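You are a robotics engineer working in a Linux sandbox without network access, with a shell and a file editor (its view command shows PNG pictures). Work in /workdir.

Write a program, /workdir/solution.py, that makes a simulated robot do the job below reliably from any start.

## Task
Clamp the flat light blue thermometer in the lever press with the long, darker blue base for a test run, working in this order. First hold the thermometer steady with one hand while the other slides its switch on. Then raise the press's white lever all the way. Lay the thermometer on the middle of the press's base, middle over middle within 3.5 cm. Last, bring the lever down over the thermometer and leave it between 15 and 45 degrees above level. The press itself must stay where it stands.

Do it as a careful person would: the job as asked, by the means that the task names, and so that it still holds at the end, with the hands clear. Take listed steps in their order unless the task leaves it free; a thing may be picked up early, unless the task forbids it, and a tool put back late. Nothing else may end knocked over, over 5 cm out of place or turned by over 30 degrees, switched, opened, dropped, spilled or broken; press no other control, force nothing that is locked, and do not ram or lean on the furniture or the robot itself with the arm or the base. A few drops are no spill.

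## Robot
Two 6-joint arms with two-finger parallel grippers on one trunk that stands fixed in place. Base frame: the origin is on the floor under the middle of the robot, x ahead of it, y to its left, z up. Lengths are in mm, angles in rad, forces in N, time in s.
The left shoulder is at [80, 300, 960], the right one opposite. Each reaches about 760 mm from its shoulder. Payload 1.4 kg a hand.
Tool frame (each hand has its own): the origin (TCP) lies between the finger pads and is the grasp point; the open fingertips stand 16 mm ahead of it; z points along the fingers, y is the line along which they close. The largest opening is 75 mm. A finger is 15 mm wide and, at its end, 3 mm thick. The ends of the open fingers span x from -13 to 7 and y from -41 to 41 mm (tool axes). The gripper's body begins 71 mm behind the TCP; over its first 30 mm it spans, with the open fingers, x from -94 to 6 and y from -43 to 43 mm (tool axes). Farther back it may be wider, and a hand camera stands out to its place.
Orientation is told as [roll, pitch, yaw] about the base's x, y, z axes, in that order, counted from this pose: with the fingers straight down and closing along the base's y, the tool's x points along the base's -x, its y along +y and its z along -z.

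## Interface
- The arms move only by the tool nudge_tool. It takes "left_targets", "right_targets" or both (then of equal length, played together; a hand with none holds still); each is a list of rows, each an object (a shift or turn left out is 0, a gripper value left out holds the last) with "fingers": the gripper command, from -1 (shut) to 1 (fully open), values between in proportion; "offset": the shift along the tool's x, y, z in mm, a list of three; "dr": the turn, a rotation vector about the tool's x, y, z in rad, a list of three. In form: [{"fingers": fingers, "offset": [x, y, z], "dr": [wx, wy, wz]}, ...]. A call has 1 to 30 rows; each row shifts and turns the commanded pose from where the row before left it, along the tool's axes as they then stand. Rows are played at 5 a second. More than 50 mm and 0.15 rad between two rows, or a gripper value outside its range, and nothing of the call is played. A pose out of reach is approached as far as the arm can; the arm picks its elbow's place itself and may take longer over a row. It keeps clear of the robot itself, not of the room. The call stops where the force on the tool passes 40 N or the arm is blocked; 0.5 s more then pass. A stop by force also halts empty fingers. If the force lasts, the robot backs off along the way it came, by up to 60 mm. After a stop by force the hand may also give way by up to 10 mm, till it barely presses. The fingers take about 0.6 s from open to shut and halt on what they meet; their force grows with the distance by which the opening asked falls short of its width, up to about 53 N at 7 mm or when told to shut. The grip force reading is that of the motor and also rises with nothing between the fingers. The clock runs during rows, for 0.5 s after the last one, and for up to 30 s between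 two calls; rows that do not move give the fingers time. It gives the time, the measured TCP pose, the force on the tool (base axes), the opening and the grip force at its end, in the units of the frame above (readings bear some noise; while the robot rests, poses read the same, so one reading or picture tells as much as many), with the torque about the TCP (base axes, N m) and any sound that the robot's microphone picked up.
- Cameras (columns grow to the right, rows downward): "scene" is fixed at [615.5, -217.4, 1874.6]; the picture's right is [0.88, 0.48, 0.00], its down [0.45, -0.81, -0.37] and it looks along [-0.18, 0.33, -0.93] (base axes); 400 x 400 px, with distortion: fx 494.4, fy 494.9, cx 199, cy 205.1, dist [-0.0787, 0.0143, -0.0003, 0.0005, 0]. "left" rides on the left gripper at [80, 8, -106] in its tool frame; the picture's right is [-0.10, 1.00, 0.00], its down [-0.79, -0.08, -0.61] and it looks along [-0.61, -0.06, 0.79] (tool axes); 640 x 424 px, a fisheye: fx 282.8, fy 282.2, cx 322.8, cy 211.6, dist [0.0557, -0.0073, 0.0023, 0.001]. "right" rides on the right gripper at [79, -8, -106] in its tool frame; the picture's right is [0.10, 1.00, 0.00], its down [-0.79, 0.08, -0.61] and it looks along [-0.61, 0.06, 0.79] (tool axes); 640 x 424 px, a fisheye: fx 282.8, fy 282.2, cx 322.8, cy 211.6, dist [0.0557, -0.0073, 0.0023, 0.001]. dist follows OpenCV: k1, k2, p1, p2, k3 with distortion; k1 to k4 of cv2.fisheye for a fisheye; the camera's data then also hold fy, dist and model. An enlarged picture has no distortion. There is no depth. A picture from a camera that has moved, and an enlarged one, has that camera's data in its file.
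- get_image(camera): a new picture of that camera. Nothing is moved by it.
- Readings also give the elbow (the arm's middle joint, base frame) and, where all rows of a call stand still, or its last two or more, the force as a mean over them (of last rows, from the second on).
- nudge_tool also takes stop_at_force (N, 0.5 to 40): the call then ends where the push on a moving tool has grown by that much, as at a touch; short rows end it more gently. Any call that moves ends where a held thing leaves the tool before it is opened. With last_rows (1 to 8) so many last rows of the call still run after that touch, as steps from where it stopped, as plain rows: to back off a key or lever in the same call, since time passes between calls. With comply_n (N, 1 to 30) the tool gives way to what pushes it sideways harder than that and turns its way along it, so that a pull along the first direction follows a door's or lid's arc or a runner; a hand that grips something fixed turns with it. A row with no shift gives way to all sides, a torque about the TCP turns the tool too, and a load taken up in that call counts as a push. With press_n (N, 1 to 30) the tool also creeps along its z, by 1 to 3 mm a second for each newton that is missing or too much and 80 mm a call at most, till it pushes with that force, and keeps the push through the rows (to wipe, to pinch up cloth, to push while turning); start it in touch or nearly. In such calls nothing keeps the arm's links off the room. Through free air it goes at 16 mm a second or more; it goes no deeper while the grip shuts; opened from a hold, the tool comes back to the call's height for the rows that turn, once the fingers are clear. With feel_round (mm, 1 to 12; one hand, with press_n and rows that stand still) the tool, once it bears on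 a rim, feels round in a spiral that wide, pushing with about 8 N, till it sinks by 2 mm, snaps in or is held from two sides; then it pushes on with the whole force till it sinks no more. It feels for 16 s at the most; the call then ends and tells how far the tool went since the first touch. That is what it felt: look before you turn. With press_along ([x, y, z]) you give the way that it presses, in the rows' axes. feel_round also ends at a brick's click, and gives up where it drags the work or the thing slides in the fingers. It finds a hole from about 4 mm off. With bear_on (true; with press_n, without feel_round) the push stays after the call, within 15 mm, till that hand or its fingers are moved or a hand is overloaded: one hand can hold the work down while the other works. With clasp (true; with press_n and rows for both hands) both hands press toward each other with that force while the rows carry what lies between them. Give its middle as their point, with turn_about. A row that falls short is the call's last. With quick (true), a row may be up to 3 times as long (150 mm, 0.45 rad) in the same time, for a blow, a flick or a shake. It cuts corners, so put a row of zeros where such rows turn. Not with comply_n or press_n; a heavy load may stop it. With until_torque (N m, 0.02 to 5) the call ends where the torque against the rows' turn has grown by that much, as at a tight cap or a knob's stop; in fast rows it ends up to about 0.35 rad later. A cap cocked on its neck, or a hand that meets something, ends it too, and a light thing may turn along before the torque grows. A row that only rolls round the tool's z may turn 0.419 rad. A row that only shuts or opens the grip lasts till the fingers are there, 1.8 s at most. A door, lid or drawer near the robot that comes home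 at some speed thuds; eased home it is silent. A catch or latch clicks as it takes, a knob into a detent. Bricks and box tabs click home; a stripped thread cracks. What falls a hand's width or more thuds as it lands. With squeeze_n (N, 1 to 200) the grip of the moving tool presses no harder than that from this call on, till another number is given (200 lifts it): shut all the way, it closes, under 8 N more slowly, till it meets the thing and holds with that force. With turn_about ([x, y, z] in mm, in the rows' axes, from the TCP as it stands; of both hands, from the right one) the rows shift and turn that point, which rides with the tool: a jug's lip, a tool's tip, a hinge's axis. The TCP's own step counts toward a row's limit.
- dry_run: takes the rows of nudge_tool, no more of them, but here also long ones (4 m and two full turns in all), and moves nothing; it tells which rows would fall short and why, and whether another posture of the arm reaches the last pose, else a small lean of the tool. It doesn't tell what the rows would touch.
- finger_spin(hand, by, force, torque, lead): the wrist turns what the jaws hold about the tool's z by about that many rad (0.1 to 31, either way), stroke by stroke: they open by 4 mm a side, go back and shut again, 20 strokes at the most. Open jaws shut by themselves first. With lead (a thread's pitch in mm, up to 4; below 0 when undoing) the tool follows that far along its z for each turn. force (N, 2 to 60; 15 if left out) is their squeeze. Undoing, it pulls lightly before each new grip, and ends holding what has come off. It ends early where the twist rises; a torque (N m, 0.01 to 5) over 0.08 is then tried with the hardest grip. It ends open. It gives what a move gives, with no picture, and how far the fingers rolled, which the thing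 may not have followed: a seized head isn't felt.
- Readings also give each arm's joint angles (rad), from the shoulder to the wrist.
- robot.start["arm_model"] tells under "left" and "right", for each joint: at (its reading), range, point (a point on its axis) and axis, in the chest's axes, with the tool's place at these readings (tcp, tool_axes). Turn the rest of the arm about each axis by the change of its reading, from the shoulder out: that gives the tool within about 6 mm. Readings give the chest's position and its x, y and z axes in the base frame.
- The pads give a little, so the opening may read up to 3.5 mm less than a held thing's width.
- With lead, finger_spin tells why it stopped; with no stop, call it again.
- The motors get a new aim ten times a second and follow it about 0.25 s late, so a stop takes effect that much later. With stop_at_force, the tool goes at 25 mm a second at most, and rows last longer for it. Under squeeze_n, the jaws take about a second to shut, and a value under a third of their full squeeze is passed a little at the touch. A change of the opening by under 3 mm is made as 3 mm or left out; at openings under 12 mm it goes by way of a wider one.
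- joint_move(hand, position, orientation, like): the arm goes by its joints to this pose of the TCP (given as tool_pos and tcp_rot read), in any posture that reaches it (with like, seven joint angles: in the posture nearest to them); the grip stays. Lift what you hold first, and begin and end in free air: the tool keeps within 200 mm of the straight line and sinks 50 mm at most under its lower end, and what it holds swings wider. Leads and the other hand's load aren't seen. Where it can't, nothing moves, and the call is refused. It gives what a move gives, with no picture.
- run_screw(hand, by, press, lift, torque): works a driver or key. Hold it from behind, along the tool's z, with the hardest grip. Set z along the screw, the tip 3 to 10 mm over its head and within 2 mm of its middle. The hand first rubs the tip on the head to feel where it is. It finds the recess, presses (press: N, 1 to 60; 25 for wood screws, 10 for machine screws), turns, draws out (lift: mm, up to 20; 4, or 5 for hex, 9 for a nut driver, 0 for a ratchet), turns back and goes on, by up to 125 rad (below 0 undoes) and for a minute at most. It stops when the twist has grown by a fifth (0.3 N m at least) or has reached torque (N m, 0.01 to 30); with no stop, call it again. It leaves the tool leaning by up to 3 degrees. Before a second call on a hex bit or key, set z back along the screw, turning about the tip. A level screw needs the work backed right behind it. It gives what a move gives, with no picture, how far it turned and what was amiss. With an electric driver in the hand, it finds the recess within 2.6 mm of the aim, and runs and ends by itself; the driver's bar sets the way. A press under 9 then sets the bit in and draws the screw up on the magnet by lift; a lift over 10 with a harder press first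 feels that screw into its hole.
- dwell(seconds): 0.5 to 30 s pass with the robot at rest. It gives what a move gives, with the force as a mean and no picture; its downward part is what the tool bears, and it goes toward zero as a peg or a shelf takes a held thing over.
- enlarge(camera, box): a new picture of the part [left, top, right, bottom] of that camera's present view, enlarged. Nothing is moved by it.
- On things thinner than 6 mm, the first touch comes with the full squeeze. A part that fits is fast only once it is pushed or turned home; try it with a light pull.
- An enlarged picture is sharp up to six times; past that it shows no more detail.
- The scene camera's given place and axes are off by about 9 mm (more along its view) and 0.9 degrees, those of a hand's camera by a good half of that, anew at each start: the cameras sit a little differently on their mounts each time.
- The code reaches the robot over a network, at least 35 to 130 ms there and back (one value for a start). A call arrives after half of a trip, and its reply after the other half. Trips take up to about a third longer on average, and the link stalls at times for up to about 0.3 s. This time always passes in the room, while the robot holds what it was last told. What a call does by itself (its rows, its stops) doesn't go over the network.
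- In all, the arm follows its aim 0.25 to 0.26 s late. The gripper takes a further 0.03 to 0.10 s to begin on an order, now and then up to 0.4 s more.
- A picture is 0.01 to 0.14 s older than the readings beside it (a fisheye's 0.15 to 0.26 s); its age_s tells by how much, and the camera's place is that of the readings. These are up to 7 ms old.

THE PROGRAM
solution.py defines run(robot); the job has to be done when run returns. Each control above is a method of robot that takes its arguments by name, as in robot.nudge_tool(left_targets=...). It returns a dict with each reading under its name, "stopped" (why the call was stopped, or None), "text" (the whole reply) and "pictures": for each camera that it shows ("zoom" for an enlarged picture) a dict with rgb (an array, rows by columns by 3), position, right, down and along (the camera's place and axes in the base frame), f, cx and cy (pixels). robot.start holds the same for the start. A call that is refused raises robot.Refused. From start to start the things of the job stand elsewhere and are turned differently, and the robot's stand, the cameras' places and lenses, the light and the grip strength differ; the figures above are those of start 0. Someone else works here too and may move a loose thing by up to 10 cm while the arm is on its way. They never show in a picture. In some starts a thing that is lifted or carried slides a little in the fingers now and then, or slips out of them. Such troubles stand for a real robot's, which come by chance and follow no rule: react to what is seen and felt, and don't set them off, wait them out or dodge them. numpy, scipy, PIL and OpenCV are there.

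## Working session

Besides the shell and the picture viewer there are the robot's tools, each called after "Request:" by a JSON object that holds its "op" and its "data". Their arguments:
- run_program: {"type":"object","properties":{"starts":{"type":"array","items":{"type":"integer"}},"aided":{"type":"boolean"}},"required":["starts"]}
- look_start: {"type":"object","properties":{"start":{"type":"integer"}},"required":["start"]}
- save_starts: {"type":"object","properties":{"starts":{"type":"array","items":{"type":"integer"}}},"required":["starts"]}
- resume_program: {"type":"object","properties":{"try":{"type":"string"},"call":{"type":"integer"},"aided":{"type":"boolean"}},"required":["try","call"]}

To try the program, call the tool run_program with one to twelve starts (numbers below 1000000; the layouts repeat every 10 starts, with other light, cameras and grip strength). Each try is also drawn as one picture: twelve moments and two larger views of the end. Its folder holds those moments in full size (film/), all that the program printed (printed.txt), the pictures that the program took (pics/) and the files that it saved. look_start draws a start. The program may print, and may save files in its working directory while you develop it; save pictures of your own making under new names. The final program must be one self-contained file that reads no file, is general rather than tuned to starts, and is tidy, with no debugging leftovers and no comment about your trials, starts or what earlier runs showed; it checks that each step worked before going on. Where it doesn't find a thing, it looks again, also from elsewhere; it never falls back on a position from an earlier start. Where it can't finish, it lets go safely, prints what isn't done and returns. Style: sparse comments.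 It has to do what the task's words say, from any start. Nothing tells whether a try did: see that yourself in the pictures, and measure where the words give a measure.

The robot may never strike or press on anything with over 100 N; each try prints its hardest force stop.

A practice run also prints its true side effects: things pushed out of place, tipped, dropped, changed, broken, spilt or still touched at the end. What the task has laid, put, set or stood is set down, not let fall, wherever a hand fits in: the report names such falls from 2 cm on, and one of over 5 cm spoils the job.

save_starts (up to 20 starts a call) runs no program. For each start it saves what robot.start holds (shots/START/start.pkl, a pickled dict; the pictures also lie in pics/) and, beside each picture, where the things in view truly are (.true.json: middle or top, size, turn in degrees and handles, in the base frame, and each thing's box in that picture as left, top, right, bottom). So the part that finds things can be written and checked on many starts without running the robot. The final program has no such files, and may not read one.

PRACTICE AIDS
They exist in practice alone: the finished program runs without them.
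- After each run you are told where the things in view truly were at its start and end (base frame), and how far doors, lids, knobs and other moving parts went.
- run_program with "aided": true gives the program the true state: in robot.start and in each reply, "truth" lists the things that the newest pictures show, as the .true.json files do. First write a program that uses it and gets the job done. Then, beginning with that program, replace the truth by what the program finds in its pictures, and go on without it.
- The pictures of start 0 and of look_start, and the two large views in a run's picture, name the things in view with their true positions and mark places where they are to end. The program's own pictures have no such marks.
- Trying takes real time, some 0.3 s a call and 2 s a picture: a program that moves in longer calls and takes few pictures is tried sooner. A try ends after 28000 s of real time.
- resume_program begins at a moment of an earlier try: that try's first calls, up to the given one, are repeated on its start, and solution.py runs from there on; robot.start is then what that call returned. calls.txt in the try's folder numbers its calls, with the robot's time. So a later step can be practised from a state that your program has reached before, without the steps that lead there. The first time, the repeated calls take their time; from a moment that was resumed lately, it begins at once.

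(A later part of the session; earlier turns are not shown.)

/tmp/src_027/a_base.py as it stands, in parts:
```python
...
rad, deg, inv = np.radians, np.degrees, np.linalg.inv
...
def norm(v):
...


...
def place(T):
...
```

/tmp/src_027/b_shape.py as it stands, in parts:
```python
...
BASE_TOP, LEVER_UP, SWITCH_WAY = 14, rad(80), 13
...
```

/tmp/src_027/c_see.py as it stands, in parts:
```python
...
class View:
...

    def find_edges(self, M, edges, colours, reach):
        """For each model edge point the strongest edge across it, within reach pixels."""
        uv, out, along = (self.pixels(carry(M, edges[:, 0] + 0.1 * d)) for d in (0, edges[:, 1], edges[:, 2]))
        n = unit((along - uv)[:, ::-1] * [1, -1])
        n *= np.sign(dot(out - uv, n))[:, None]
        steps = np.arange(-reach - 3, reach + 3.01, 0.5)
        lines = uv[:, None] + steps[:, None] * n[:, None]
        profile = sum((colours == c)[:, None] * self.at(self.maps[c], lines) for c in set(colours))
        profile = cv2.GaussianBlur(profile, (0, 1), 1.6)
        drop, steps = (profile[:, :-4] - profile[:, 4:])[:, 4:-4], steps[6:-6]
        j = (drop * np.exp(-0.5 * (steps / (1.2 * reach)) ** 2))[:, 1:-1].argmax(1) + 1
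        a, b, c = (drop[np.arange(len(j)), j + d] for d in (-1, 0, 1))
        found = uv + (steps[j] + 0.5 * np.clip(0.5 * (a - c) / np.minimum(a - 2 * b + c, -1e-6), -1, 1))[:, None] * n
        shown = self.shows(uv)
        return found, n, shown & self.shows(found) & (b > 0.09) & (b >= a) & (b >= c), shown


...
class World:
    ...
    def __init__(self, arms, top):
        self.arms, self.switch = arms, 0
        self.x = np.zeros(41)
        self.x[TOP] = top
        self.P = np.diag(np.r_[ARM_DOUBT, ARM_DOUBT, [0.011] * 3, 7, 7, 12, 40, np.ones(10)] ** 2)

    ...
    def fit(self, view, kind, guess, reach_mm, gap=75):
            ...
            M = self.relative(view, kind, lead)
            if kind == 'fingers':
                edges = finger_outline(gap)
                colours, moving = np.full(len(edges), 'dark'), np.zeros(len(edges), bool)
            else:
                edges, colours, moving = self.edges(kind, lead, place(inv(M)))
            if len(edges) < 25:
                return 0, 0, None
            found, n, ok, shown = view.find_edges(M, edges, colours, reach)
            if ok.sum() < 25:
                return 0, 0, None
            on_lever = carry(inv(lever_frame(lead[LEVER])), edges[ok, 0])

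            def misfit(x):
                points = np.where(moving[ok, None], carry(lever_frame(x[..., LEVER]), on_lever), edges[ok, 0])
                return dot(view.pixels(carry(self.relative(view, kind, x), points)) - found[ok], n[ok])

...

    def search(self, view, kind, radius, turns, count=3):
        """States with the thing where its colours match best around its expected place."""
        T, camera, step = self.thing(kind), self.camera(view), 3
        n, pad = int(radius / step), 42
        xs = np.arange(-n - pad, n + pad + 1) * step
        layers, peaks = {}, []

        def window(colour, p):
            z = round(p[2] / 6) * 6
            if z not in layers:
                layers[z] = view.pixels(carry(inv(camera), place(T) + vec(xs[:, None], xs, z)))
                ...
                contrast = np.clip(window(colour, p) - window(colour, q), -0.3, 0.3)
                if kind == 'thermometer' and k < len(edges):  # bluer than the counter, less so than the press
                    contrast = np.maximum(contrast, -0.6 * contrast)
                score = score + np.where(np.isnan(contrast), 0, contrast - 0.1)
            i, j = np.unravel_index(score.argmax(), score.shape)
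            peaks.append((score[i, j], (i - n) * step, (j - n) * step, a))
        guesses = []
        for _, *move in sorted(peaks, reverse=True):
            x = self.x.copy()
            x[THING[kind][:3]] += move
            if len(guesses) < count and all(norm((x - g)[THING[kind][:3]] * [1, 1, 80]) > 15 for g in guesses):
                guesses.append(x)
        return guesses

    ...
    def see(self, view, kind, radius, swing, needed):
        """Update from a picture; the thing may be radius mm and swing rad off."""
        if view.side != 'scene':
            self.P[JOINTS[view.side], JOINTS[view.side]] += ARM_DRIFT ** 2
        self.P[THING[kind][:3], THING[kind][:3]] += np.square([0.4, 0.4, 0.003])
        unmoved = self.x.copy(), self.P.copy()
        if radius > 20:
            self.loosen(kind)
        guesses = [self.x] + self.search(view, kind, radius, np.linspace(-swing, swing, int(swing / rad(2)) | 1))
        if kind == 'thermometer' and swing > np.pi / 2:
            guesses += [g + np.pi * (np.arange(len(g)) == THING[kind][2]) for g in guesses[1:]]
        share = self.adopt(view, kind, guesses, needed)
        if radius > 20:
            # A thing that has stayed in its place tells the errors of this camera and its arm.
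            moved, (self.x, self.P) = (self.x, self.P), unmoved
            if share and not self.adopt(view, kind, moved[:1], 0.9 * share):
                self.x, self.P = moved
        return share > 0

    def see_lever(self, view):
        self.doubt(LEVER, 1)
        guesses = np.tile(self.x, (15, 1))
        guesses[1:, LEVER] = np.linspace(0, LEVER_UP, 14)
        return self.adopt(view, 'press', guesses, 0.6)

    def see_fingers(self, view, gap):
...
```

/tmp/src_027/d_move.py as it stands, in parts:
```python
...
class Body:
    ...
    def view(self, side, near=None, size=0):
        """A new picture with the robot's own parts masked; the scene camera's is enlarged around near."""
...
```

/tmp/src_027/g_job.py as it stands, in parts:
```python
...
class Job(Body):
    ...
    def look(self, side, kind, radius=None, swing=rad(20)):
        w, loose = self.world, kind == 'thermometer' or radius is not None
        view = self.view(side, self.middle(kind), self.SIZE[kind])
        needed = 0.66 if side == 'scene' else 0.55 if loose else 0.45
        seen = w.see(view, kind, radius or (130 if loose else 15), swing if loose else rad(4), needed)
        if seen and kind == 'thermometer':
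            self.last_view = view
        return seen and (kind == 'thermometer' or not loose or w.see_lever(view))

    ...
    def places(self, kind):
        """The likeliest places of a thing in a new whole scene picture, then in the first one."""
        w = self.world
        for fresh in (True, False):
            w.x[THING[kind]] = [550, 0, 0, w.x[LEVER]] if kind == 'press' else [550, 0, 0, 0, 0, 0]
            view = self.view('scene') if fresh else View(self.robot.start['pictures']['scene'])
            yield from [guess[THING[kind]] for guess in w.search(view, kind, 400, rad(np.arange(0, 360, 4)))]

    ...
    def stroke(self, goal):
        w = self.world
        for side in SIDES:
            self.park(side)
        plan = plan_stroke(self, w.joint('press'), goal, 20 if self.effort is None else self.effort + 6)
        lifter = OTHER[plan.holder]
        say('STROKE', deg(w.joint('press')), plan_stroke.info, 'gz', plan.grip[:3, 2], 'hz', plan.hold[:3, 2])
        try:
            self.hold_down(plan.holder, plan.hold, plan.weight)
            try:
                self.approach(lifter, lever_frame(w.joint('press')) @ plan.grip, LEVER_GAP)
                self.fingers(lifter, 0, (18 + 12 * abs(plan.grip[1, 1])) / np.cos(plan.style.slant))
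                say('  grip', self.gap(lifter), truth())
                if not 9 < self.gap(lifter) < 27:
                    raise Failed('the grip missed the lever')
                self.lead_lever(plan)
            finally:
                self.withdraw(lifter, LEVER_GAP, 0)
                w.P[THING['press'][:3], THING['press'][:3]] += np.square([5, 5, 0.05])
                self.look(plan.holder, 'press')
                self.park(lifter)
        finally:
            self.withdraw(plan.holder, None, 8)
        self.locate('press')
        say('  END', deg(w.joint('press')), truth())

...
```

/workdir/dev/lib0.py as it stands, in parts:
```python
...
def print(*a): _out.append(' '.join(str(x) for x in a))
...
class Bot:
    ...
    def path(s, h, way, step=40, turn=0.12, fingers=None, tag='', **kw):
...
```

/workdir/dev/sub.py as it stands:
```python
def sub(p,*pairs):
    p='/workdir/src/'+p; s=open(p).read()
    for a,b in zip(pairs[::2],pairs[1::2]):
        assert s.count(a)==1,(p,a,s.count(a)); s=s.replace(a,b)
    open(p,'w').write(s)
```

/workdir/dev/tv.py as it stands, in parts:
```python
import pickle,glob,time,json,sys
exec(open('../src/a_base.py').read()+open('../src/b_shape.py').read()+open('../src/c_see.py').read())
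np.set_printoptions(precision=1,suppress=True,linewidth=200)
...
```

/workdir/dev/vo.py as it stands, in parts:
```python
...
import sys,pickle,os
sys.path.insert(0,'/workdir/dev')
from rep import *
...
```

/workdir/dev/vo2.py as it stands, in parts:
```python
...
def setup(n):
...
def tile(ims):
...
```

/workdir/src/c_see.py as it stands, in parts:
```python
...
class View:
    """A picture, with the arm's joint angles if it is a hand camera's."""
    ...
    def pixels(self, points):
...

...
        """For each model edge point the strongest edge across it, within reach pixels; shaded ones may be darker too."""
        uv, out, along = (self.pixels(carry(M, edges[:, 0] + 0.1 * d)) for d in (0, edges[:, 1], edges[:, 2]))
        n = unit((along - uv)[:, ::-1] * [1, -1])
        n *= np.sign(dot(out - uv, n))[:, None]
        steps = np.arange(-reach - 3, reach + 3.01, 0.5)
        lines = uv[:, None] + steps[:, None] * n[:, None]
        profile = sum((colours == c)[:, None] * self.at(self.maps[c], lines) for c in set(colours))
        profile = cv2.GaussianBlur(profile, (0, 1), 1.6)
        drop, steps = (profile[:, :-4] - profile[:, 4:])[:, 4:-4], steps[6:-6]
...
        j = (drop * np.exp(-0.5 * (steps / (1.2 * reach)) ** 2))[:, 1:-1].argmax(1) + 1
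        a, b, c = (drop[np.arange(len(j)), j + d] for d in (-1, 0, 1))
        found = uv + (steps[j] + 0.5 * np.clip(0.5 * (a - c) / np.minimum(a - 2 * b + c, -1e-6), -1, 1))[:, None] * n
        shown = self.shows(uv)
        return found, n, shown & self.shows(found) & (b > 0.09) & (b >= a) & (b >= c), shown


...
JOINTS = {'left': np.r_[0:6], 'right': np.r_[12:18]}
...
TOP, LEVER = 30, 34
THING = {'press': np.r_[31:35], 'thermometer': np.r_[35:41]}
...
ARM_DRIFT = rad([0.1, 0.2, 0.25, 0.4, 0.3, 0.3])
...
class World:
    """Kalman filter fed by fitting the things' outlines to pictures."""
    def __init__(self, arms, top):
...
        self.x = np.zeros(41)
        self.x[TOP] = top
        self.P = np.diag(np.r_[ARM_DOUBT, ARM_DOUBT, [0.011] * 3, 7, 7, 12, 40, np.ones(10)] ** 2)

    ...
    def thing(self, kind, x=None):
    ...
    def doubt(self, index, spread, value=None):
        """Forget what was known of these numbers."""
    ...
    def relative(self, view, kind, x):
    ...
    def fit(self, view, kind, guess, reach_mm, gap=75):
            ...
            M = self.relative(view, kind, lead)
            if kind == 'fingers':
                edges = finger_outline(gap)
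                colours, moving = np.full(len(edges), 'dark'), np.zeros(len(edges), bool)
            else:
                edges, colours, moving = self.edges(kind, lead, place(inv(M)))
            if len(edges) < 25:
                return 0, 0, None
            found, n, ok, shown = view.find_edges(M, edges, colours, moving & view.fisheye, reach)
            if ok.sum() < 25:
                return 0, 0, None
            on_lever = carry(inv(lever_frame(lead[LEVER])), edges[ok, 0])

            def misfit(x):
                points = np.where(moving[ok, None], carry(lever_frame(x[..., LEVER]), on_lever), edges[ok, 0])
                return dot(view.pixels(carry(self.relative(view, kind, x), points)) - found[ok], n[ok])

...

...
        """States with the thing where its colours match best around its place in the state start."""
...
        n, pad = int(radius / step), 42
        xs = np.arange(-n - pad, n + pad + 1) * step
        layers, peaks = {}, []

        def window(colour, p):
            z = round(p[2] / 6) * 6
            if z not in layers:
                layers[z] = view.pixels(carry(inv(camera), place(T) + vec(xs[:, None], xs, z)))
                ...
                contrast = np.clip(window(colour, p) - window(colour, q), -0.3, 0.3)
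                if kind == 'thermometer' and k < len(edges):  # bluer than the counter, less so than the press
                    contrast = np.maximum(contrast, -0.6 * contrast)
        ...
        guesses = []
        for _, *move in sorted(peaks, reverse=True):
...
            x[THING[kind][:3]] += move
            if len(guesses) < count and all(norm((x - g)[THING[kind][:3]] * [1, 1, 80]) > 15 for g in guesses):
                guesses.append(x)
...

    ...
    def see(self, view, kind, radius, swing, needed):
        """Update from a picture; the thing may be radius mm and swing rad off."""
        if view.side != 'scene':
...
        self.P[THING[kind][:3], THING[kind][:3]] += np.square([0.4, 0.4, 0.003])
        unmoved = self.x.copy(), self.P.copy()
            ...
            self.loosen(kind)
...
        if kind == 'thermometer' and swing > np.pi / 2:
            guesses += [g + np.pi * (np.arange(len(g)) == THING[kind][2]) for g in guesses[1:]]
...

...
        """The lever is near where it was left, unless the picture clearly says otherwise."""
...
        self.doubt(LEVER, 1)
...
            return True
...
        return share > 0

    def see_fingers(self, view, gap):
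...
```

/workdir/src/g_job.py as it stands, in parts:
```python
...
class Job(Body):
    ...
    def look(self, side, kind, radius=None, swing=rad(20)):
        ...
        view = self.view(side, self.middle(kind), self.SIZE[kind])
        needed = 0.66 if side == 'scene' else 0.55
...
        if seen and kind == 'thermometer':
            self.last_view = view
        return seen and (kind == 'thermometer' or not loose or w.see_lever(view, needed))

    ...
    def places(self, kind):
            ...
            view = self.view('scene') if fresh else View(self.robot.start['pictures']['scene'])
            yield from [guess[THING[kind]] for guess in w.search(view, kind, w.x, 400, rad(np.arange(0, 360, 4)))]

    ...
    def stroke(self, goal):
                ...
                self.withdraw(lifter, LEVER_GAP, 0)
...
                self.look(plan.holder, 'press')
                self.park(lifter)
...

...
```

View /tmp/a.png

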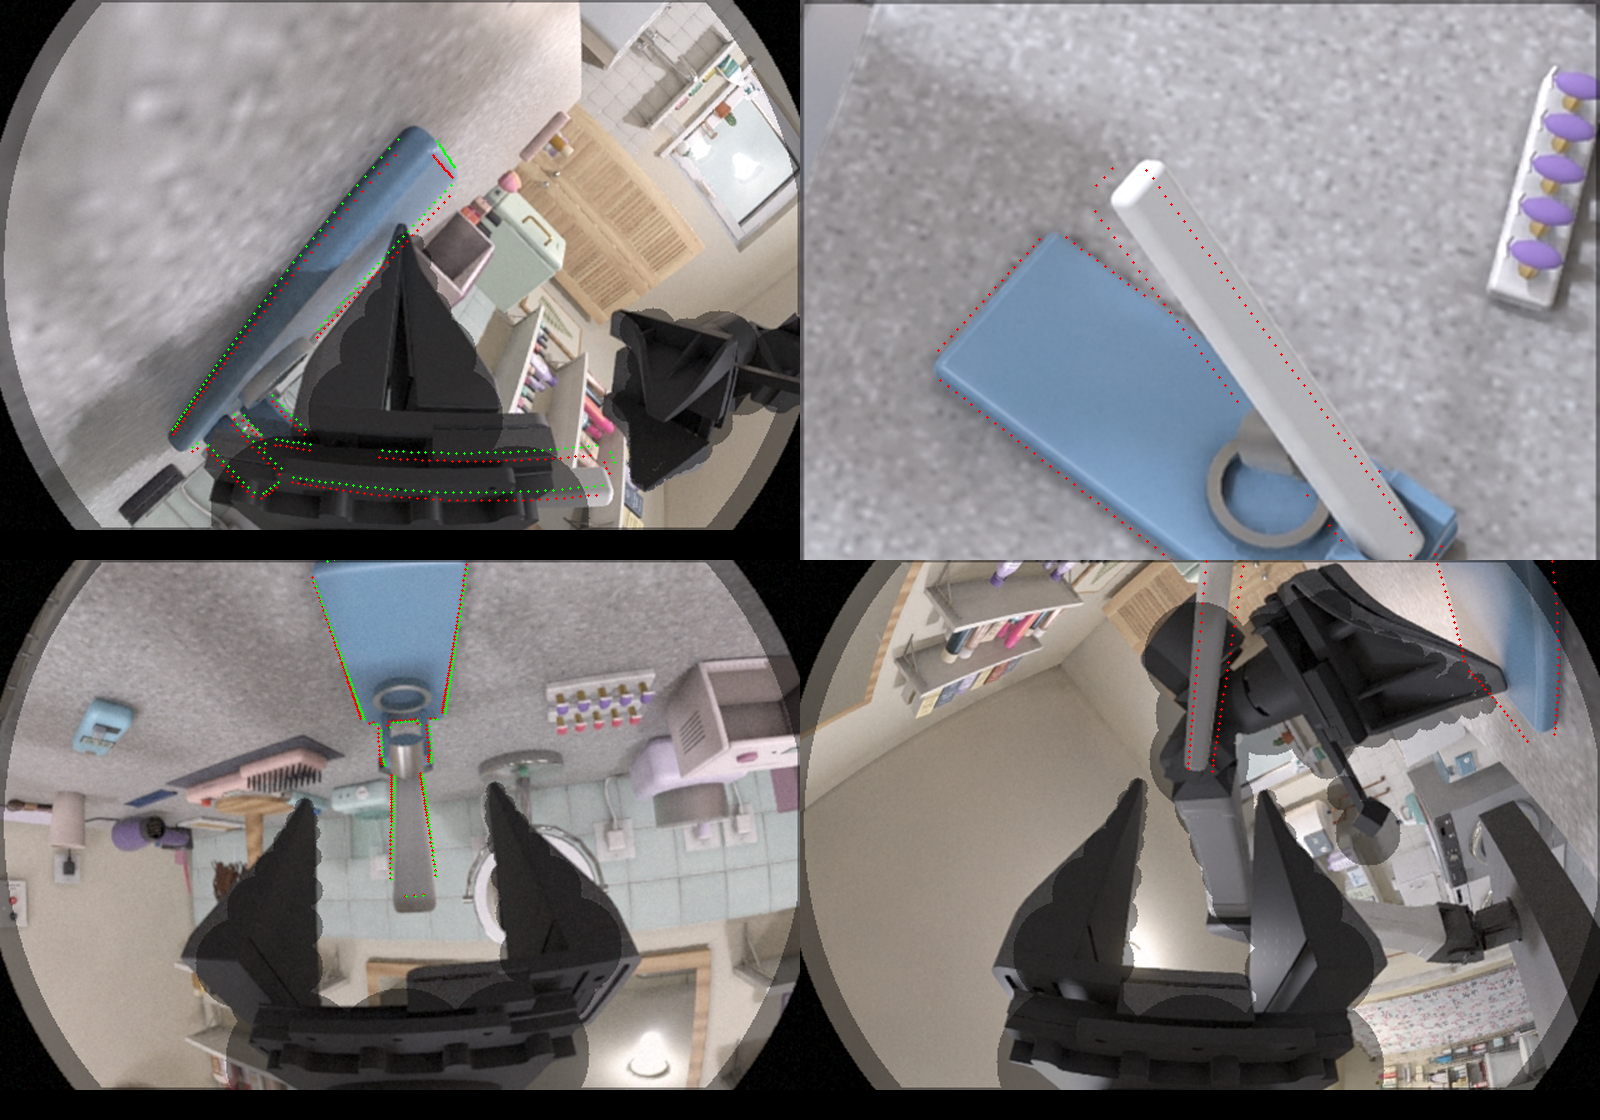

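```bash
cd /workdir; cp -r src /tmp/src_027; cat > /tmp/p.py <<'E'
import sys; sys.path.insert(0,'/workdir/dev')
from sub import sub
sub('c_see.py',
"""    def find_edges(self, M, edges, colours, reach):
        \"\"\"For each model edge point the strongest edge across it, within reach pixels.\"\"\"""",
"""    def find_edges(self, M, edges, colours, shaded, reach):
        \"\"\"For each model edge point the strongest edge across it, within reach pixels; shaded ones may be darker too.\"\"\"""",
"""        j = (drop * np.exp(""", """        drop = np.where(shaded[:, None], np.maximum(drop, -0.7 * drop), drop)
        j = (drop * np.exp(""",
"view.find_edges(M, edges, colours, reach)", "view.find_edges(M, edges, colours, moving & view.fisheye, reach)",
"""        self.arms, self.switch = arms, 0
""", """        self.arms, self.switch, self.postures = arms, 0, {}
""",
"""    def search(self, view, kind, radius, turns, count=3):
        \"\"\"States with the thing where its colours match best around its expected place.\"\"\"
        T, camera, step = self.thing(kind), self.camera(view), 3""",
"""    def search(self, view, kind, start, radius, turns, count=3):
        \"\"\"States with the thing where its colours match best around its place in the state start.\"\"\"
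        T, camera, step = self.thing(kind, start), self.camera(view, start), 3""",
"""            x = self.x.copy()
            x[THING[kind][:3]] += move""", """            x = start.copy()
            x[THING[kind][:3]] += move""",
"""            self.P[JOINTS[view.side], JOINTS[view.side]] += ARM_DRIFT ** 2
""", """            way = norm(view.q - self.postures.get(view.side, view.q))
            self.P[JOINTS[view.side], JOINTS[view.side]] += (0.6 + 2 * way) * ARM_DRIFT ** 2
            self.postures[view.side] = view.q
""",
"""        guesses = [self.x] + self.search(view, kind, radius, np.linspace(-swing, swing, int(swing / rad(2)) | 1))
""", """        turns = np.linspace(-swing, swing, int(swing / rad(2)) | 1)
        guesses = [self.x] + self.search(view, kind, self.x, radius, turns)
        for sag in rad([-1, 1]) if kind == 'press' and view.side != 'scene' else ():
            start = self.x.copy()
            start[JOINTS[view.side][1]] += sag
            guesses += [start] + self.search(view, kind, start, radius, turns, 1)
""",
"""    def see_lever(self, view):
        self.doubt(LEVER, 1)
        guesses = np.tile(self.x, (15, 1))
        guesses[1:, LEVER] = np.linspace(0, LEVER_UP, 14)
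        return self.adopt(view, 'press', guesses, 0.6)
""", """    def see_lever(self, view, needed):
        \"\"\"The lever is near where it was left, unless the picture clearly says otherwise.\"\"\"
        before = self.x, self.P.copy()
        guesses = np.tile(self.x, (20, 1))
        guesses[:, LEVER] = np.r_[self.x[LEVER] + rad([-5, -2.5, 0, 2.5, 5]), np.linspace(0, LEVER_UP, 15)]
        self.doubt(LEVER, rad(4))
        share = self.adopt(view, 'press', guesses[:5], needed)
        near, (self.x, self.P) = (self.x, self.P), before
        self.doubt(LEVER, 1)
        if share < 0.9 and self.adopt(view, 'press', guesses[5:], max(needed, share + 0.1)):
            return True
        self.x, self.P = near
        return share > 0
""")
sub('g_job.py',
"w.search(view, kind, 400,", "w.search(view, kind, w.x, 400,",
"""        needed = 0.66 if side == 'scene' else 0.55 if loose else 0.45
        seen = w.see(view, kind, radius or (130 if loose else 15), swing if loose else rad(4), needed)
""", """        needed = 0.66 if side == 'scene' else 0.55
        seen = w.see(view, kind, radius or (130 if loose else 15), swing if loose else rad(4), needed if kind == 'thermometer' else 0.52)
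""",
"w.see_lever(view))", "w.see_lever(view, needed))",
"""                w.P[THING['press'][:3], THING['press'][:3]] += np.square([5, 5, 0.05])
""", """                w.P[THING['press'], THING['press']] += np.square([5, 5, 0.05, 0.06])
""")
E
python /tmp/p.py; cat > dev/vo3.py <<'E'
"""re-run the saved looks with the present src: vo3.py RUN"""
import sys,time; sys.path.insert(0,'/workdir/dev')
from vo2 import *
n=sys.argv[1]; old={}
import re
for l in open(f'/workdir/runs/{n}/out.txt'):
    m=re.match(r'  see (\d+) \S+ press \S+ \((\S+), (\d+)\).*j(\S+)',l)
    if m: old[int(m[1])]=(m[2],m[3],m[4])
ad=World.adopt; log=[]
def adopt(s,*a): r=ad(s,*a); log.append(round(float(r),2)); return r
World.adopt=adopt
for i,(w,v,e) in setup(n).items():
    if e['kind']!='press': continue
    log.clear(); t=time.time(); radius,swing,_=e['a']; L=e['truth']['pill crusher lever']['now']
    if abs(deg(w.x[LEVER])-L)>8: continue
    if abs(deg(w.x[LEVER])-L)>1.5: w.P[LEVER,LEVER]+=0.06**2
    if v.side!='scene': w.postures[v.side]=v.q+0.2
    x0=w.x.copy(); ok=w.see(v,'press',radius,swing,0.52)
    if ok and radius>20: ok=w.see_lever(v,0.66 if v.side=='scene' else 0.55)
    D=inv(w.relative(v,'press',e['x1']))@w.relative(v,'press',w.x)
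    print(i,v.side[0],radius,'old',*old[i],'new',int(ok),log,'L %.1f>%.1f true %.1f'%(deg(x0[LEVER]),deg(w.x[LEVER]),L),'vs old',place(D).round(),'%.1fs'%(time.time()-t))
E
export OMP_NUM_THREADS=1; (python dev/vo3.py 027_start200 > /tmp/o1 & python dev/vo3.py 027_start210 > /tmp/o2; wait); cat /tmp/o1; python dev/vo3.py 027_start221
```

```text
5 s 30 old 0.94 175 -0.2 new 1 [0.93, 0.89, 0.94] L 0.0>-0.2 true -0.0 vs old [-0.  0. -0.] 0.3s
10 l 35 old 0.84 182 -0.1 new 1 [0.83, 0.83, 0.8, 0.0] L -0.2>-0.1 true -0.0 vs old [ 0. -0. -0.] 1.1s
13 r 35 old 0.94 132 0.1 new 1 [0.91, 0.93, 0.96] L -0.1>0.1 true -0.0 vs old [ 0.  0. -0.] 0.5s
22 s 30 old 0.95 178 -0.1 new 1 [0.97, 0.96, 0.95] L 0.0>-0.1 true -0.0 vs old [ 0. -0.  0.] 0.3s
74 s 30 old 0.92 172 -0.0 new 1 [0.94, 0.9, 0.92] L -0.1>-0.0 true -0.0 vs old [ 0. -0.  0.] 0.3s
103 r 15 old 0.64 77 -0.0 new 1 [0.73] L -0.0>-0.0 true -0.0 vs old [-0.  0. -0.] 0.3s
105 r 15 old 0.75 101 0.0 new 1 [0.9] L -0.0>0.0 true -0.0 vs old [-0. -0.  0.] 0.3s
112 l 15 old 0.82 156 -0.0 new 1 [0.8] L 0.0>0.0 true -0.0 vs old [-0. -0.  0.] 0.3s
114 l 15 old 0.66 119 0.0 new 1 [0.69] L -0.0>0.0 true -0.0 vs old [ 0.  0. -0.] 0.3s
139 r 15 old 0.4 51 10.9 new 1 [0.66] L 10.9>12.9 true 12.8 vs old [-0. -4. -2.] 0.3s
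144 s 30 old 0.82 146 11.2 new 1 [0.95, 0.93, 0.95] L 10.9>12.5 true 12.7 vs old [-0. -1.  0.] 0.3s
146 r 15 old 0.77 115 11.3 new 1 [0.83] L 11.2>12.9 true 12.7 vs old [-0.  0. -0.] 0.3s
148 r 15 old 0.71 100 11.3 new 1 [0.73] L 11.3>11.3 true 12.7 vs old [-0. -0.  0.] 0.3s
154 l 15 old 0.76 111 11.3 new 1 [0.77] L 11.3>11.3 true 12.6 vs old [-0. -0. -0.] 0.3s
156 l 15 old 0.75 77 11.2 new 1 [0.75] L 11.3>11.2 true 12.5 vs old [ 0. -0. -0.] 0.3s
177 r 15 old 0.73 93 39.9 new 1 [0.73] L 39.9>44.5 true 43.9 vs old [-0. -0.  0.] 0.3s
182 s 30 old 0.61 107 39.9 new 1 [0.78, 0.76, 0.77, 0.0] L 39.9>43.1 true 43.8 vs old [2. 1. 0.] 0.6s
184 s 30 old 0.63 111 39.9 new 1 [0.82, 0.8, 0.82, 0.0] L 39.9>43.1 true 43.8 vs old [-2.  1.  0.] 0.6s
185 s 30 old 0.38 68 39.9 new 0 [0.0] L 39.9>39.9 true 43.8 vs old [-0.  0.  0.] 0.1s
186 s 30 old 0.0 0 39.9 new 0 [0.0] L 39.9>39.9 true 43.8 vs old [0. 0. 0.] 0.1s
187 s 30 old 0.37 67 39.9 new 0 [0.0] L 39.9>39.9 true 43.8 vs old [-0.  0.  0.] 0.1s
188 s 30 old 0.62 108 39.9 new 1 [0.79, 0.8, 0.81, 0.0] L 39.9>43.1 true 43.8 vs old [ 7. 29.  0.] 0.6s
189 s 30 old 0.61 107 39.9 new 1 [0.79, 0.77, 0.8, 0.0] L 39.9>43.1 true 43.8 vs old [ 9. 26.  0.] 0.6s
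192 l 170 old 0.66 121 22.9 new 1 [0.73, 0.67, 0.72, 0.0] L 39.9>46.3 true 43.8 vs old [ 2.  0. -0.] 2.7s
239 l 15 old 0.55 95 43.4 new 1 [0.63] L 43.4>43.5 true 43.3 vs old [ 0. -0. -0.] 0.3s
241 l 15 old 0.59 88 43.4 new 1 [0.69] L 43.4>43.4 true 43.3 vs old [-0.  0. -0.] 0.3s
250 r 15 old 0.0 0 43.4 new 0 [0.0] L 43.4>43.4 true 43.2 vs old [0. 0. 0.] 0.1s
252 r 15 old 0.0 0 43.4 new 0 [0.0] L 43.4>43.4 true 43.2 vs old [0. 0. 0.] 0.1s
275 l 15 old 0.62 77 80.5 new 1 [0.62] L 80.5>80.5 true 80.0 vs old [-0. -0. -0.] 0.3s
280 s 30 old 0.79 150 79.6 new 1 [0.69, 0.68, 0.79, 0.0] L 80.5>79.6 true 80.0 vs old [ 0. -0.  0.] 0.6s
297 l 15 old 0.75 100 79.6 new 1 [0.78] L 79.6>79.6 true 79.8 vs old [-0.  0.  0.] 0.3s
307 r 15 old 0.67 102 79.5 new 1 [0.72] L 79.6>79.5 true 79.8 vs old [-0.  0. -0.] 0.3s
309 r 15 old 0.65 82 79.5 new 1 [0.69] L 79.5>79.5 true 79.8 vs old [-0. -0.  0.] 0.3s
319 l 15 old 0.62 37 79.5 new 1 [0.65] L 79.5>79.5 true 79.7 vs old [-0.  0. -0.] 0.3s
321 l 15 old 0.0 0 79.5 new 0 [0.0] L 79.5>79.5 true 79.7 vs old [ 0. -0.  0.] 0.2s
341 r 15 old 0.53 52 61.1 new 1 [0.67] L 61.0>61.6 true 62.9 vs old [-0. -0.  0.] 0.3s
346 s 30 old 0.59 96 61.1 new 1 [0.68, 0.0, 0.67, 0.0] L 61.1>62.3 true 62.8 vs old [-0.  7.  0.] 0.6s
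348 s 30 old 0.58 95 61.1 new 1 [0.69, 0.69, 0.7, 0.0] L 61.1>62.4 true 62.8 vs old [1. 2. 0.] 0.6s
349 s 30 old 0.32 64 61.1 new 0 [0.0] L 61.1>61.1 true 62.8 vs old [0. 0. 0.] 0.2s
350 s 30 old 0.37 65 61.1 new 0 [0.0] L 61.1>61.1 true 62.8 vs old [ 0.  0. -0.] 0.1s
351 s 30 old 0.59 96 61.1 new 1 [0.7, 0.68, 0.72, 0.0] L 61.1>62.4 true 62.8 vs old [ 3. 13.  0.] 0.6s
352 s 30 old 0.38 66 61.1 new 0 [0.0] L 61.1>61.1 true 62.8 vs old [-0.  0.  0.] 0.1s
353 s 30 old 0.0 0 61.1 new 0 [0.0] L 61.1>61.1 true 62.8 vs old [0. 0. 0.] 0.1s
356 l 170 old 0.51 84 61.1 new 1 [0.53, 0.53, 0.0, 0.65] L 61.1>15.3 true 62.8 vs old [ 7. -2. -1.] 2.6s
358 l 170 old 0.76 139 60.9 new 1 [0.82, 0.8, 0.77, 0.0] L 61.1>59.1 true 62.8 vs old [ 0.  0. -0.] 2.7s
361 r 15 old 0.73 125 62.1 new 1 [0.77] L 60.9>63.0 true 62.8 vs old [ 0.  0. -0.] 0.3s
363 r 15 old 0.68 102 62.2 new 1 [0.79] L 62.1>62.2 true 62.8 vs old [-0. -0.  0.] 0.3s
370 l 15 old 0.52 32 62.2 new 0 [0.0] L 62.2>62.2 true 62.7 vs old [ 1.  1. -0.] 0.3s
372 l 15 old 0.0 0 62.2 new 0 [0.0] L 62.2>62.2 true 62.7 vs old [ 0. -0. -0.] 0.2s
387 r 15 old 0.61 82 51.8 new 1 [0.71] L 51.8>51.9 true 52.6 vs old [-0.  0. -0.] 0.3s
392 s 30 old 0.72 118 51.9 new 1 [0.71, 0.7, 0.74, 0.0] L 51.8>51.9 true 52.5 vs old [-0. -0.  0.] 0.6s
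394 r 15 old 0.55 63 52.0 new 1 [0.76] L 51.9>52.0 true 52.5 vs old [ 0.  0. -0.] 0.3s
396 r 15 old 0.54 55 52.0 new 1 [0.69] L 52.0>52.0 true 52.5 vs old [ 0.  0. -0.] 0.3s
402 l 15 old 0.63 98 52.0 new 1 [0.63] L 52.0>52.0 true 52.4 vs old [-0.  0. -0.] 0.3s
404 l 15 old 0.62 90 52.0 new 1 [0.64] L 52.0>52.0 true 52.3 vs old [ 0. -0. -0.] 0.3s
426 r 15 old 0.43 43 32.5 new 1 [0.66] L 32.5>32.5 true 32.2 vs old [ 0.  1. -5.] 0.3s
431 s 30 old 0.86 137 32.1 new 1 [0.92, 0.9, 0.85, 0.0] L 32.5>32.1 true 32.1 vs old [0. 0. 0.] 0.6s
65 r 15 old 0.25 37 0.1 new 1 [0.87] L 0.1>0.1 true -0.0 vs old [-1.  7. 13.] 0.3s
67 r 15 old 0.27 34 0.1 new 1 [0.91] L 0.1>0.2 true -0.0 vs old [ 2.  6. 12.] 0.3s
73 r 15 old 0.32 38 0.1 new 1 [0.94] L 0.1>0.1 true -0.0 vs old [ 1.  5. 11.] 0.3s
75 r 15 old 0.49 49 0.1 new 1 [0.89] L 0.1>0.1 true -0.0 vs old [-8.  5. 14.] 0.2s
```

```bash
cd /workdir; cat > /tmp/p.py <<'E'
import sys; sys.path.insert(0,'/workdir/dev')
from sub import sub
sub('c_see.py',
"def see_lever(self, view, needed):","def see_lever(self, view):",
"guesses[:5], needed)","guesses[:5], 0.57)",
"max(needed, share + 0.1)","max(0.8 if view.fisheye else 0.66, share + 0.08)")
sub('g_job.py',
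"""        needed = 0.66 if side == 'scene' else 0.55
""","""        needed = 0.52 if kind == 'press' else 0.66 if side == 'scene' else 0.55
""","needed if kind == 'thermometer' else 0.52)","needed)","w.see_lever(view, needed))","w.see_lever(view))")
E
python /tmp/p.py; sed -i "s/w.see_lever(v,0.66 if v.side=='scene' else 0.55)/w.see_lever(v)/" dev/vo3.py; export OMP_NUM_THREADS=1; python dev/vo3.py 027_start210 | cut -d' ' -f1-3,5,9- | sed 's/ vs old//; s/ [0-9.]*s$//' | awk 'NR>5'; python dev/sum.py 027 th 200 210 216 | cut -c1-200 | head -70
```

```text
82 l 15 0.87 1 [0.86] L -0.0>-0.0 true -0.0 [-0.  0.  0.]
84 l 15 0.78 1 [0.81] L 0.0>0.0 true -0.0 [-0.  0.  0.]
102 r 15 0.62 1 [0.6] L 9.4>9.4 true 10.2 [-0. -0.  0.]
107 s 30 0.94 1 [0.94, 0.92, 0.95] L 9.4>9.6 true 10.1 [ 0. -0.  0.]
109 r 15 0.71 1 [0.7] L 9.6>9.8 true 10.1 [-0. -0.  0.]
111 r 15 0.62 1 [0.74] L 9.8>9.8 true 10.1 [-0. -0.  0.]
117 l 15 0.76 1 [0.8] L 9.8>9.9 true 9.9 [ 0.  0. -0.]
119 l 15 0.6 1 [0.63] L 9.9>10.0 true 9.9 [ 0.  0. -0.]
139 r 15 0.49 1 [0.73] L 39.2>40.6 true 40.9 [ 0.  1. -1.]
144 s 30 0.94 1 [0.95, 0.93, 0.94] L 39.2>40.6 true 40.8 [-0. -0.  0.]
147 l 15 0.6 1 [0.71] L 39.9>39.9 true 40.8 [-0.  0.  0.]
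149 l 15 0.57 1 [0.7] L 39.9>40.0 true 40.8 [-0.  0.  0.]
159 r 15 0.0 0 [0.0] L 39.9>39.9 true 40.6 [-0.  0.  0.]
161 r 15 0.0 0 [0.0] L 39.9>39.9 true 40.6 [-0.  0.  0.]
184 l 15 0.79 1 [0.81] L 79.2>79.2 true 80.0 [-0.  0.  0.]
189 s 30 0.85 1 [0.87, 0.85, 0.85, 0.0] L 79.2>79.3 true 79.9 [ 0.  0. -0.]
203 l 15 0.81 1 [0.82] L 79.3>79.3 true 79.9 [0. 0. 0.]
214 r 15 0.7 1 [0.71] L 79.3>79.3 true 79.9 [-0.  0.  0.]
216 r 15 0.63 1 [0.64] L 79.3>79.3 true 79.9 [ 0. -0.  0.]
223 l 15 0.0 0 [0.0] L 79.3>79.3 true 79.9 [-0.  0. -0.]
225 l 15 0.0 0 [0.0] L 79.3>79.3 true 79.9 [-0.  0.  0.]
246 r 15 0.58 1 [0.6] L 60.6>59.4 true 62.2 [-0. -0.  0.]
251 s 30 0.64 1 [0.76, 0.78, 0.75, 0.0] L 60.6>61.5 true 62.2 [-1.  1. -0.]
253 s 30 0.63 1 [0.73, 0.72, 0.73, 0.0] L 60.6>61.5 true 62.2 [-0.  2. -0.]
254 s 30 0.63 1 [0.75, 0.75, 0.77, 0.0] L 60.6>61.5 true 62.2 [ 1.  6. -0.]
255 s 30 0.0 0 [0.0] L 60.6>60.6 true 62.2 [0. 0. 0.]
256 s 30 0.64 1 [0.73, 0.73, 0.73, 0.0] L 60.6>61.5 true 62.2 [ 1.  6. -0.]
257 s 30 0.36 0 [0.0] L 60.6>60.6 true 62.2 [0. 0. 0.]
258 s 30 0.11 0 [0.0] L 60.6>60.6 true 62.2 [ 0.  0. -0.]
261 l 170 0.73 1 [0.75, 0.75, 0.78, 0.0] L 60.6>66.7 true 62.2 [ 6. -0. -2.]
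264 r 15 0.58 1 [0.71] L 67.7>61.8 true 62.2 [-0. -1.  1.]
266 r 15 0.63 1 [0.62] L 63.8>62.3 true 62.2 [-0. -0.  1.]
277 l 15 0.0 0 [0.0] L 63.4>63.4 true 62.1 [0. 0. 0.]
279 l 15 0.0 0 [0.0] L 63.4>63.4 true 62.0 [-0. -0.  0.]
298 r 15 0.58 1 [0.69] L 59.8>59.7 true 58.6 [ 0.  0. -0.]
303 s 30 0.72 1 [0.73, 0.0, 0.73, 0.0] L 59.7>58.0 true 58.6 [ 0.  0. -0.]
305 r 15 0.49 1 [0.59] L 58.0>58.1 true 58.6 [ 1.  1. -1.]
307 r 15 0.68 1 [0.73] L 58.1>58.0 true 58.6 [ 0.  0. -0.]
312 l 15 0.64 1 [0.66] L 58.0>58.1 true 58.5 [-0.  0.  0.]
314 l 15 0.67 1 [0.67] L 58.1>58.1 true 58.5 [ 0. -0. -0.]
334 r 15 0.53 1 [0.56] L 33.4>33.4 true 34.1 [-0.  0. -0.]
339 s 30 0.92 1 [0.9, 0.9, 0.94] L 33.3>33.5 true 33.9 [-0. -0.  0.]
== 027_start200 real 1423.91 cpu 153.23 legs 3 sw 2 strokes 7 blind 40 
LEG left (-39,0,16 p-45 r0-) [494.5 -99.  886.8] -80.0
FAILED the thermometer no longer lies as planned |T th 591 -47 891 y-90 t0 sw0.0 pr 572 123 910 y-22 t0 L-0.0
LEG right (-38,-1,21 p-30 r9-) [ 494.5 -165.   884.4] -80.0
  hover 44.1 (-45,-1,26 p-30 r8-) |T th 474 -163 900 y-171 t7 sw0.0
  down [-0.5 -1.8 -0.8] |T th 475 -158 891 y-171 t0 sw0.0
SWITCH right (41,-1,21 p30 r9+) (-44,-12,29 p-48 r17-)
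FAILED the thermometer was not where the fingers went |T th 474 -158 891 y-171 t0 sw0.0 pr 572 123 910 y-22 t0 L-0.0
SWITCH right (34,0,20 p30 r0-) (-43,-13,29 p-43 r19-)
  touch 40.5 |T th 473 -158 891 y-172 t0 sw0.7
  pinch 24 26.2 |T th 476 -158 891 y-172 t1 sw13.0
  display 0.78 |T th 476 -158 891 y-172 t0 sw13.0
FAILED the grip missed the lever |T th 476 -158 891 y-172 t0 sw13.0 pr 571 125 910 y-21 t0 L43.3
LEG left (-39,0,16 p-45 r0-) [574.  129.8 896. ] -79.92
  hover 43.7 (-39,0,16 p-45 r0-) |T th 555 137 909 y-168 t2 sw13.0
  down [-4.4 -1.1  2.6] |T th 557 140 905 y-169 t0 sw13.0
```

```bash
cd /workdir; export OMP_NUM_THREADS=1; cat dev/r12.py | head -30; (python dev/r11.py 027_start210 & python dev/r11.py 027_start200; wait); python dev/r12.py 027_start210 | cut -c1-170;  python dev/vo2.py 027_start210 223,225,277,279
```

```text
import sys,pickle,glob
exec(''.join(open(f).read() for f in sorted(glob.glob('/workdir/src/[a-f]_*.py'))))
np.set_printoptions(precision=0,suppress=True,linewidth=220)
def rec(n):
    REC,start=pickle.load(open(f'/tmp/rec_{n}.pkl','rb')); b=Body(type('F',(),{'start':start})); return REC,b
def nearest(b,e,side,q):
    b.world.x=e['x']; c,r=arm_balls(b.arms[side],q,e['gap'][side]); boxes,T=b.scene()['press']
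    d=np.array([distance([bx],T,c)-r for bx in boxes]); j,i=np.unravel_index(d.argmin(),d.shape)
    return f"{d.min():.0f}(ball{i},box{j})"
if __name__=='__main__':
  for n in sys.argv[1:]:
    REC,b=rec(n); print('==',n)
    for e in REC:
        d=e['t1']-e['t0']
        if (norm(d[:2])>4 or abs(d[2])>3 or abs(d[4])>4 and 'lead_lever' not in e['stack']):
            print(e['i'],'>'.join(e['stack']),[s[0] for s in e['ways']],'d',d,' '.join(s[0]+':'+nearest(b,e,s,e['q0'][s])+'>'+nearest(b,e,s,e['q1'][s]) for s in e['ways']))
== 027_start210
```

View /tmp/a.png

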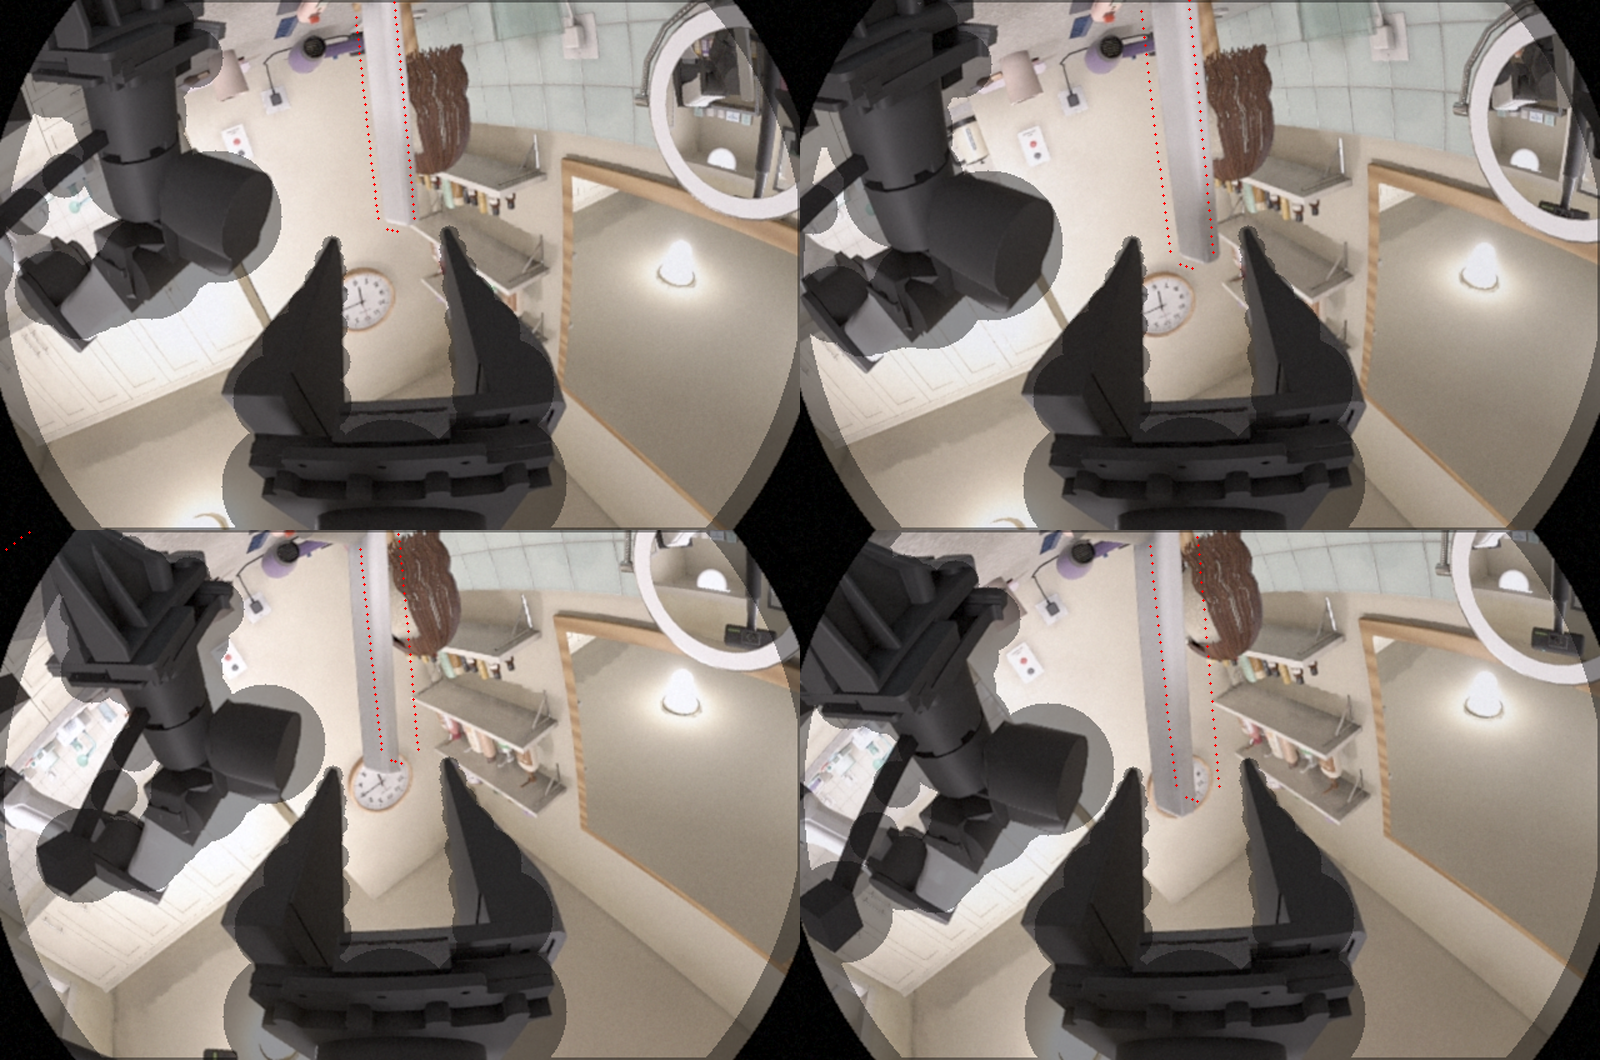

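```bash
cd /workdir; export OMP_NUM_THREADS=1; cat > /tmp/t.py <<'E'
import sys; sys.path.insert(0,'/workdir/dev')
from vo2 import *
fe=View.find_edges; ft=World.fit; cur=[]
def f(s,*a): r=fe(s,*a); cur.append((int(r[2].sum()),int(r[3].sum()))); return r
def g2(s,*a): cur.clear(); r=ft(s,*a); print('  ',cur,round(r[0],2),r[1]); return r
View.find_edges=f; World.fit=g2
S=setup('027_start210')
for i in (223,279,161):
    w,v,e=S[i]; print(i); w.see(v,'press',15,rad(4),0.52)
w,v,e=S[279]; im=np.asarray(e['pic']['rgb']).astype(float); print(im[120,275:325:2].T.astype(int)); print(v.maps['white'][120,275:325:2])
w,v,e=S[223]; im=np.asarray(e['pic']['rgb']).astype(float); print(im[150,285:345:2].T.astype(int)); print(v.maps['white'][150,285:345:2])
E
python /tmp/t.py
```

```text
223
   [(24, 61)] 0 0
   [(31, 60), (26, 62), (14, 62)] 0 0
   [(21, 58)] 0 0
   [(32, 60), (20, 61)] 0 0
   [(23, 64)] 0 0
   [(29, 63), (27, 62), (22, 61)] 0 0
279
   [(21, 61)] 0 0
   [(27, 61), (22, 61)] 0 0
   [(24, 57)] 0 0
   [(25, 56), (12, 61)] 0 0
   [(26, 63), (17, 61)] 0 0
   [(33, 63), (28, 61), (13, 61)] 0 0
161
   [(9, 28)] 0 0
   [(11, 27)] 0 0
   [(14, 36)] 0 0
   [(17, 39)] 0 0
   [(3, 29)] 0 0
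   [(8, 24)] 0 0
[[156 150 151 150 149 148 145 147 151 165 165 176 172 169 169 167 165 162 183 182 185 181 180 181 180]
 [145 139 142 143 138 140 137 139 140 156 154 166 163 160 160 156 153 149 167 165 167 162 161 162 161]
 [140 139 141 140 137 139 136 138 141 158 156 167 164 160 157 157 152 145 154 152 152 146 146 146 145]]
[5.16 5.1  5.11 5.1  5.1  5.08 5.07 5.08 5.1  5.17 5.18 5.24 5.22 5.2  5.22 5.19 5.19 5.19 5.34 5.34 5.37 5.36 5.35 5.36 5.35]
[[211 205 207 205 203 201 199 199 199 196 191 192 190 188 190 190 184 189 178 168 155 141 139 142 154 168 160 158 177 179]
 [190 187 188 186 185 181 181 181 181 179 179 180 179 178 179 180 174 178 165 158 143 131 130 129 139 152 143 142 149 145]
 [175 169 173 170 170 167 164 164 166 166 174 182 179 178 176 178 172 179 164 157 141 127 125 126 130 136 126 122 114 103]]
[5.49 5.47 5.47 5.46 5.45 5.44 5.44 5.44 5.43 5.41 5.34 5.32 5.32 5.31 5.33 5.32 5.29 5.31 5.26 5.21 5.14 5.06 5.05 5.07 5.18 5.29 5.25 5.26 5.46 5.54]
```

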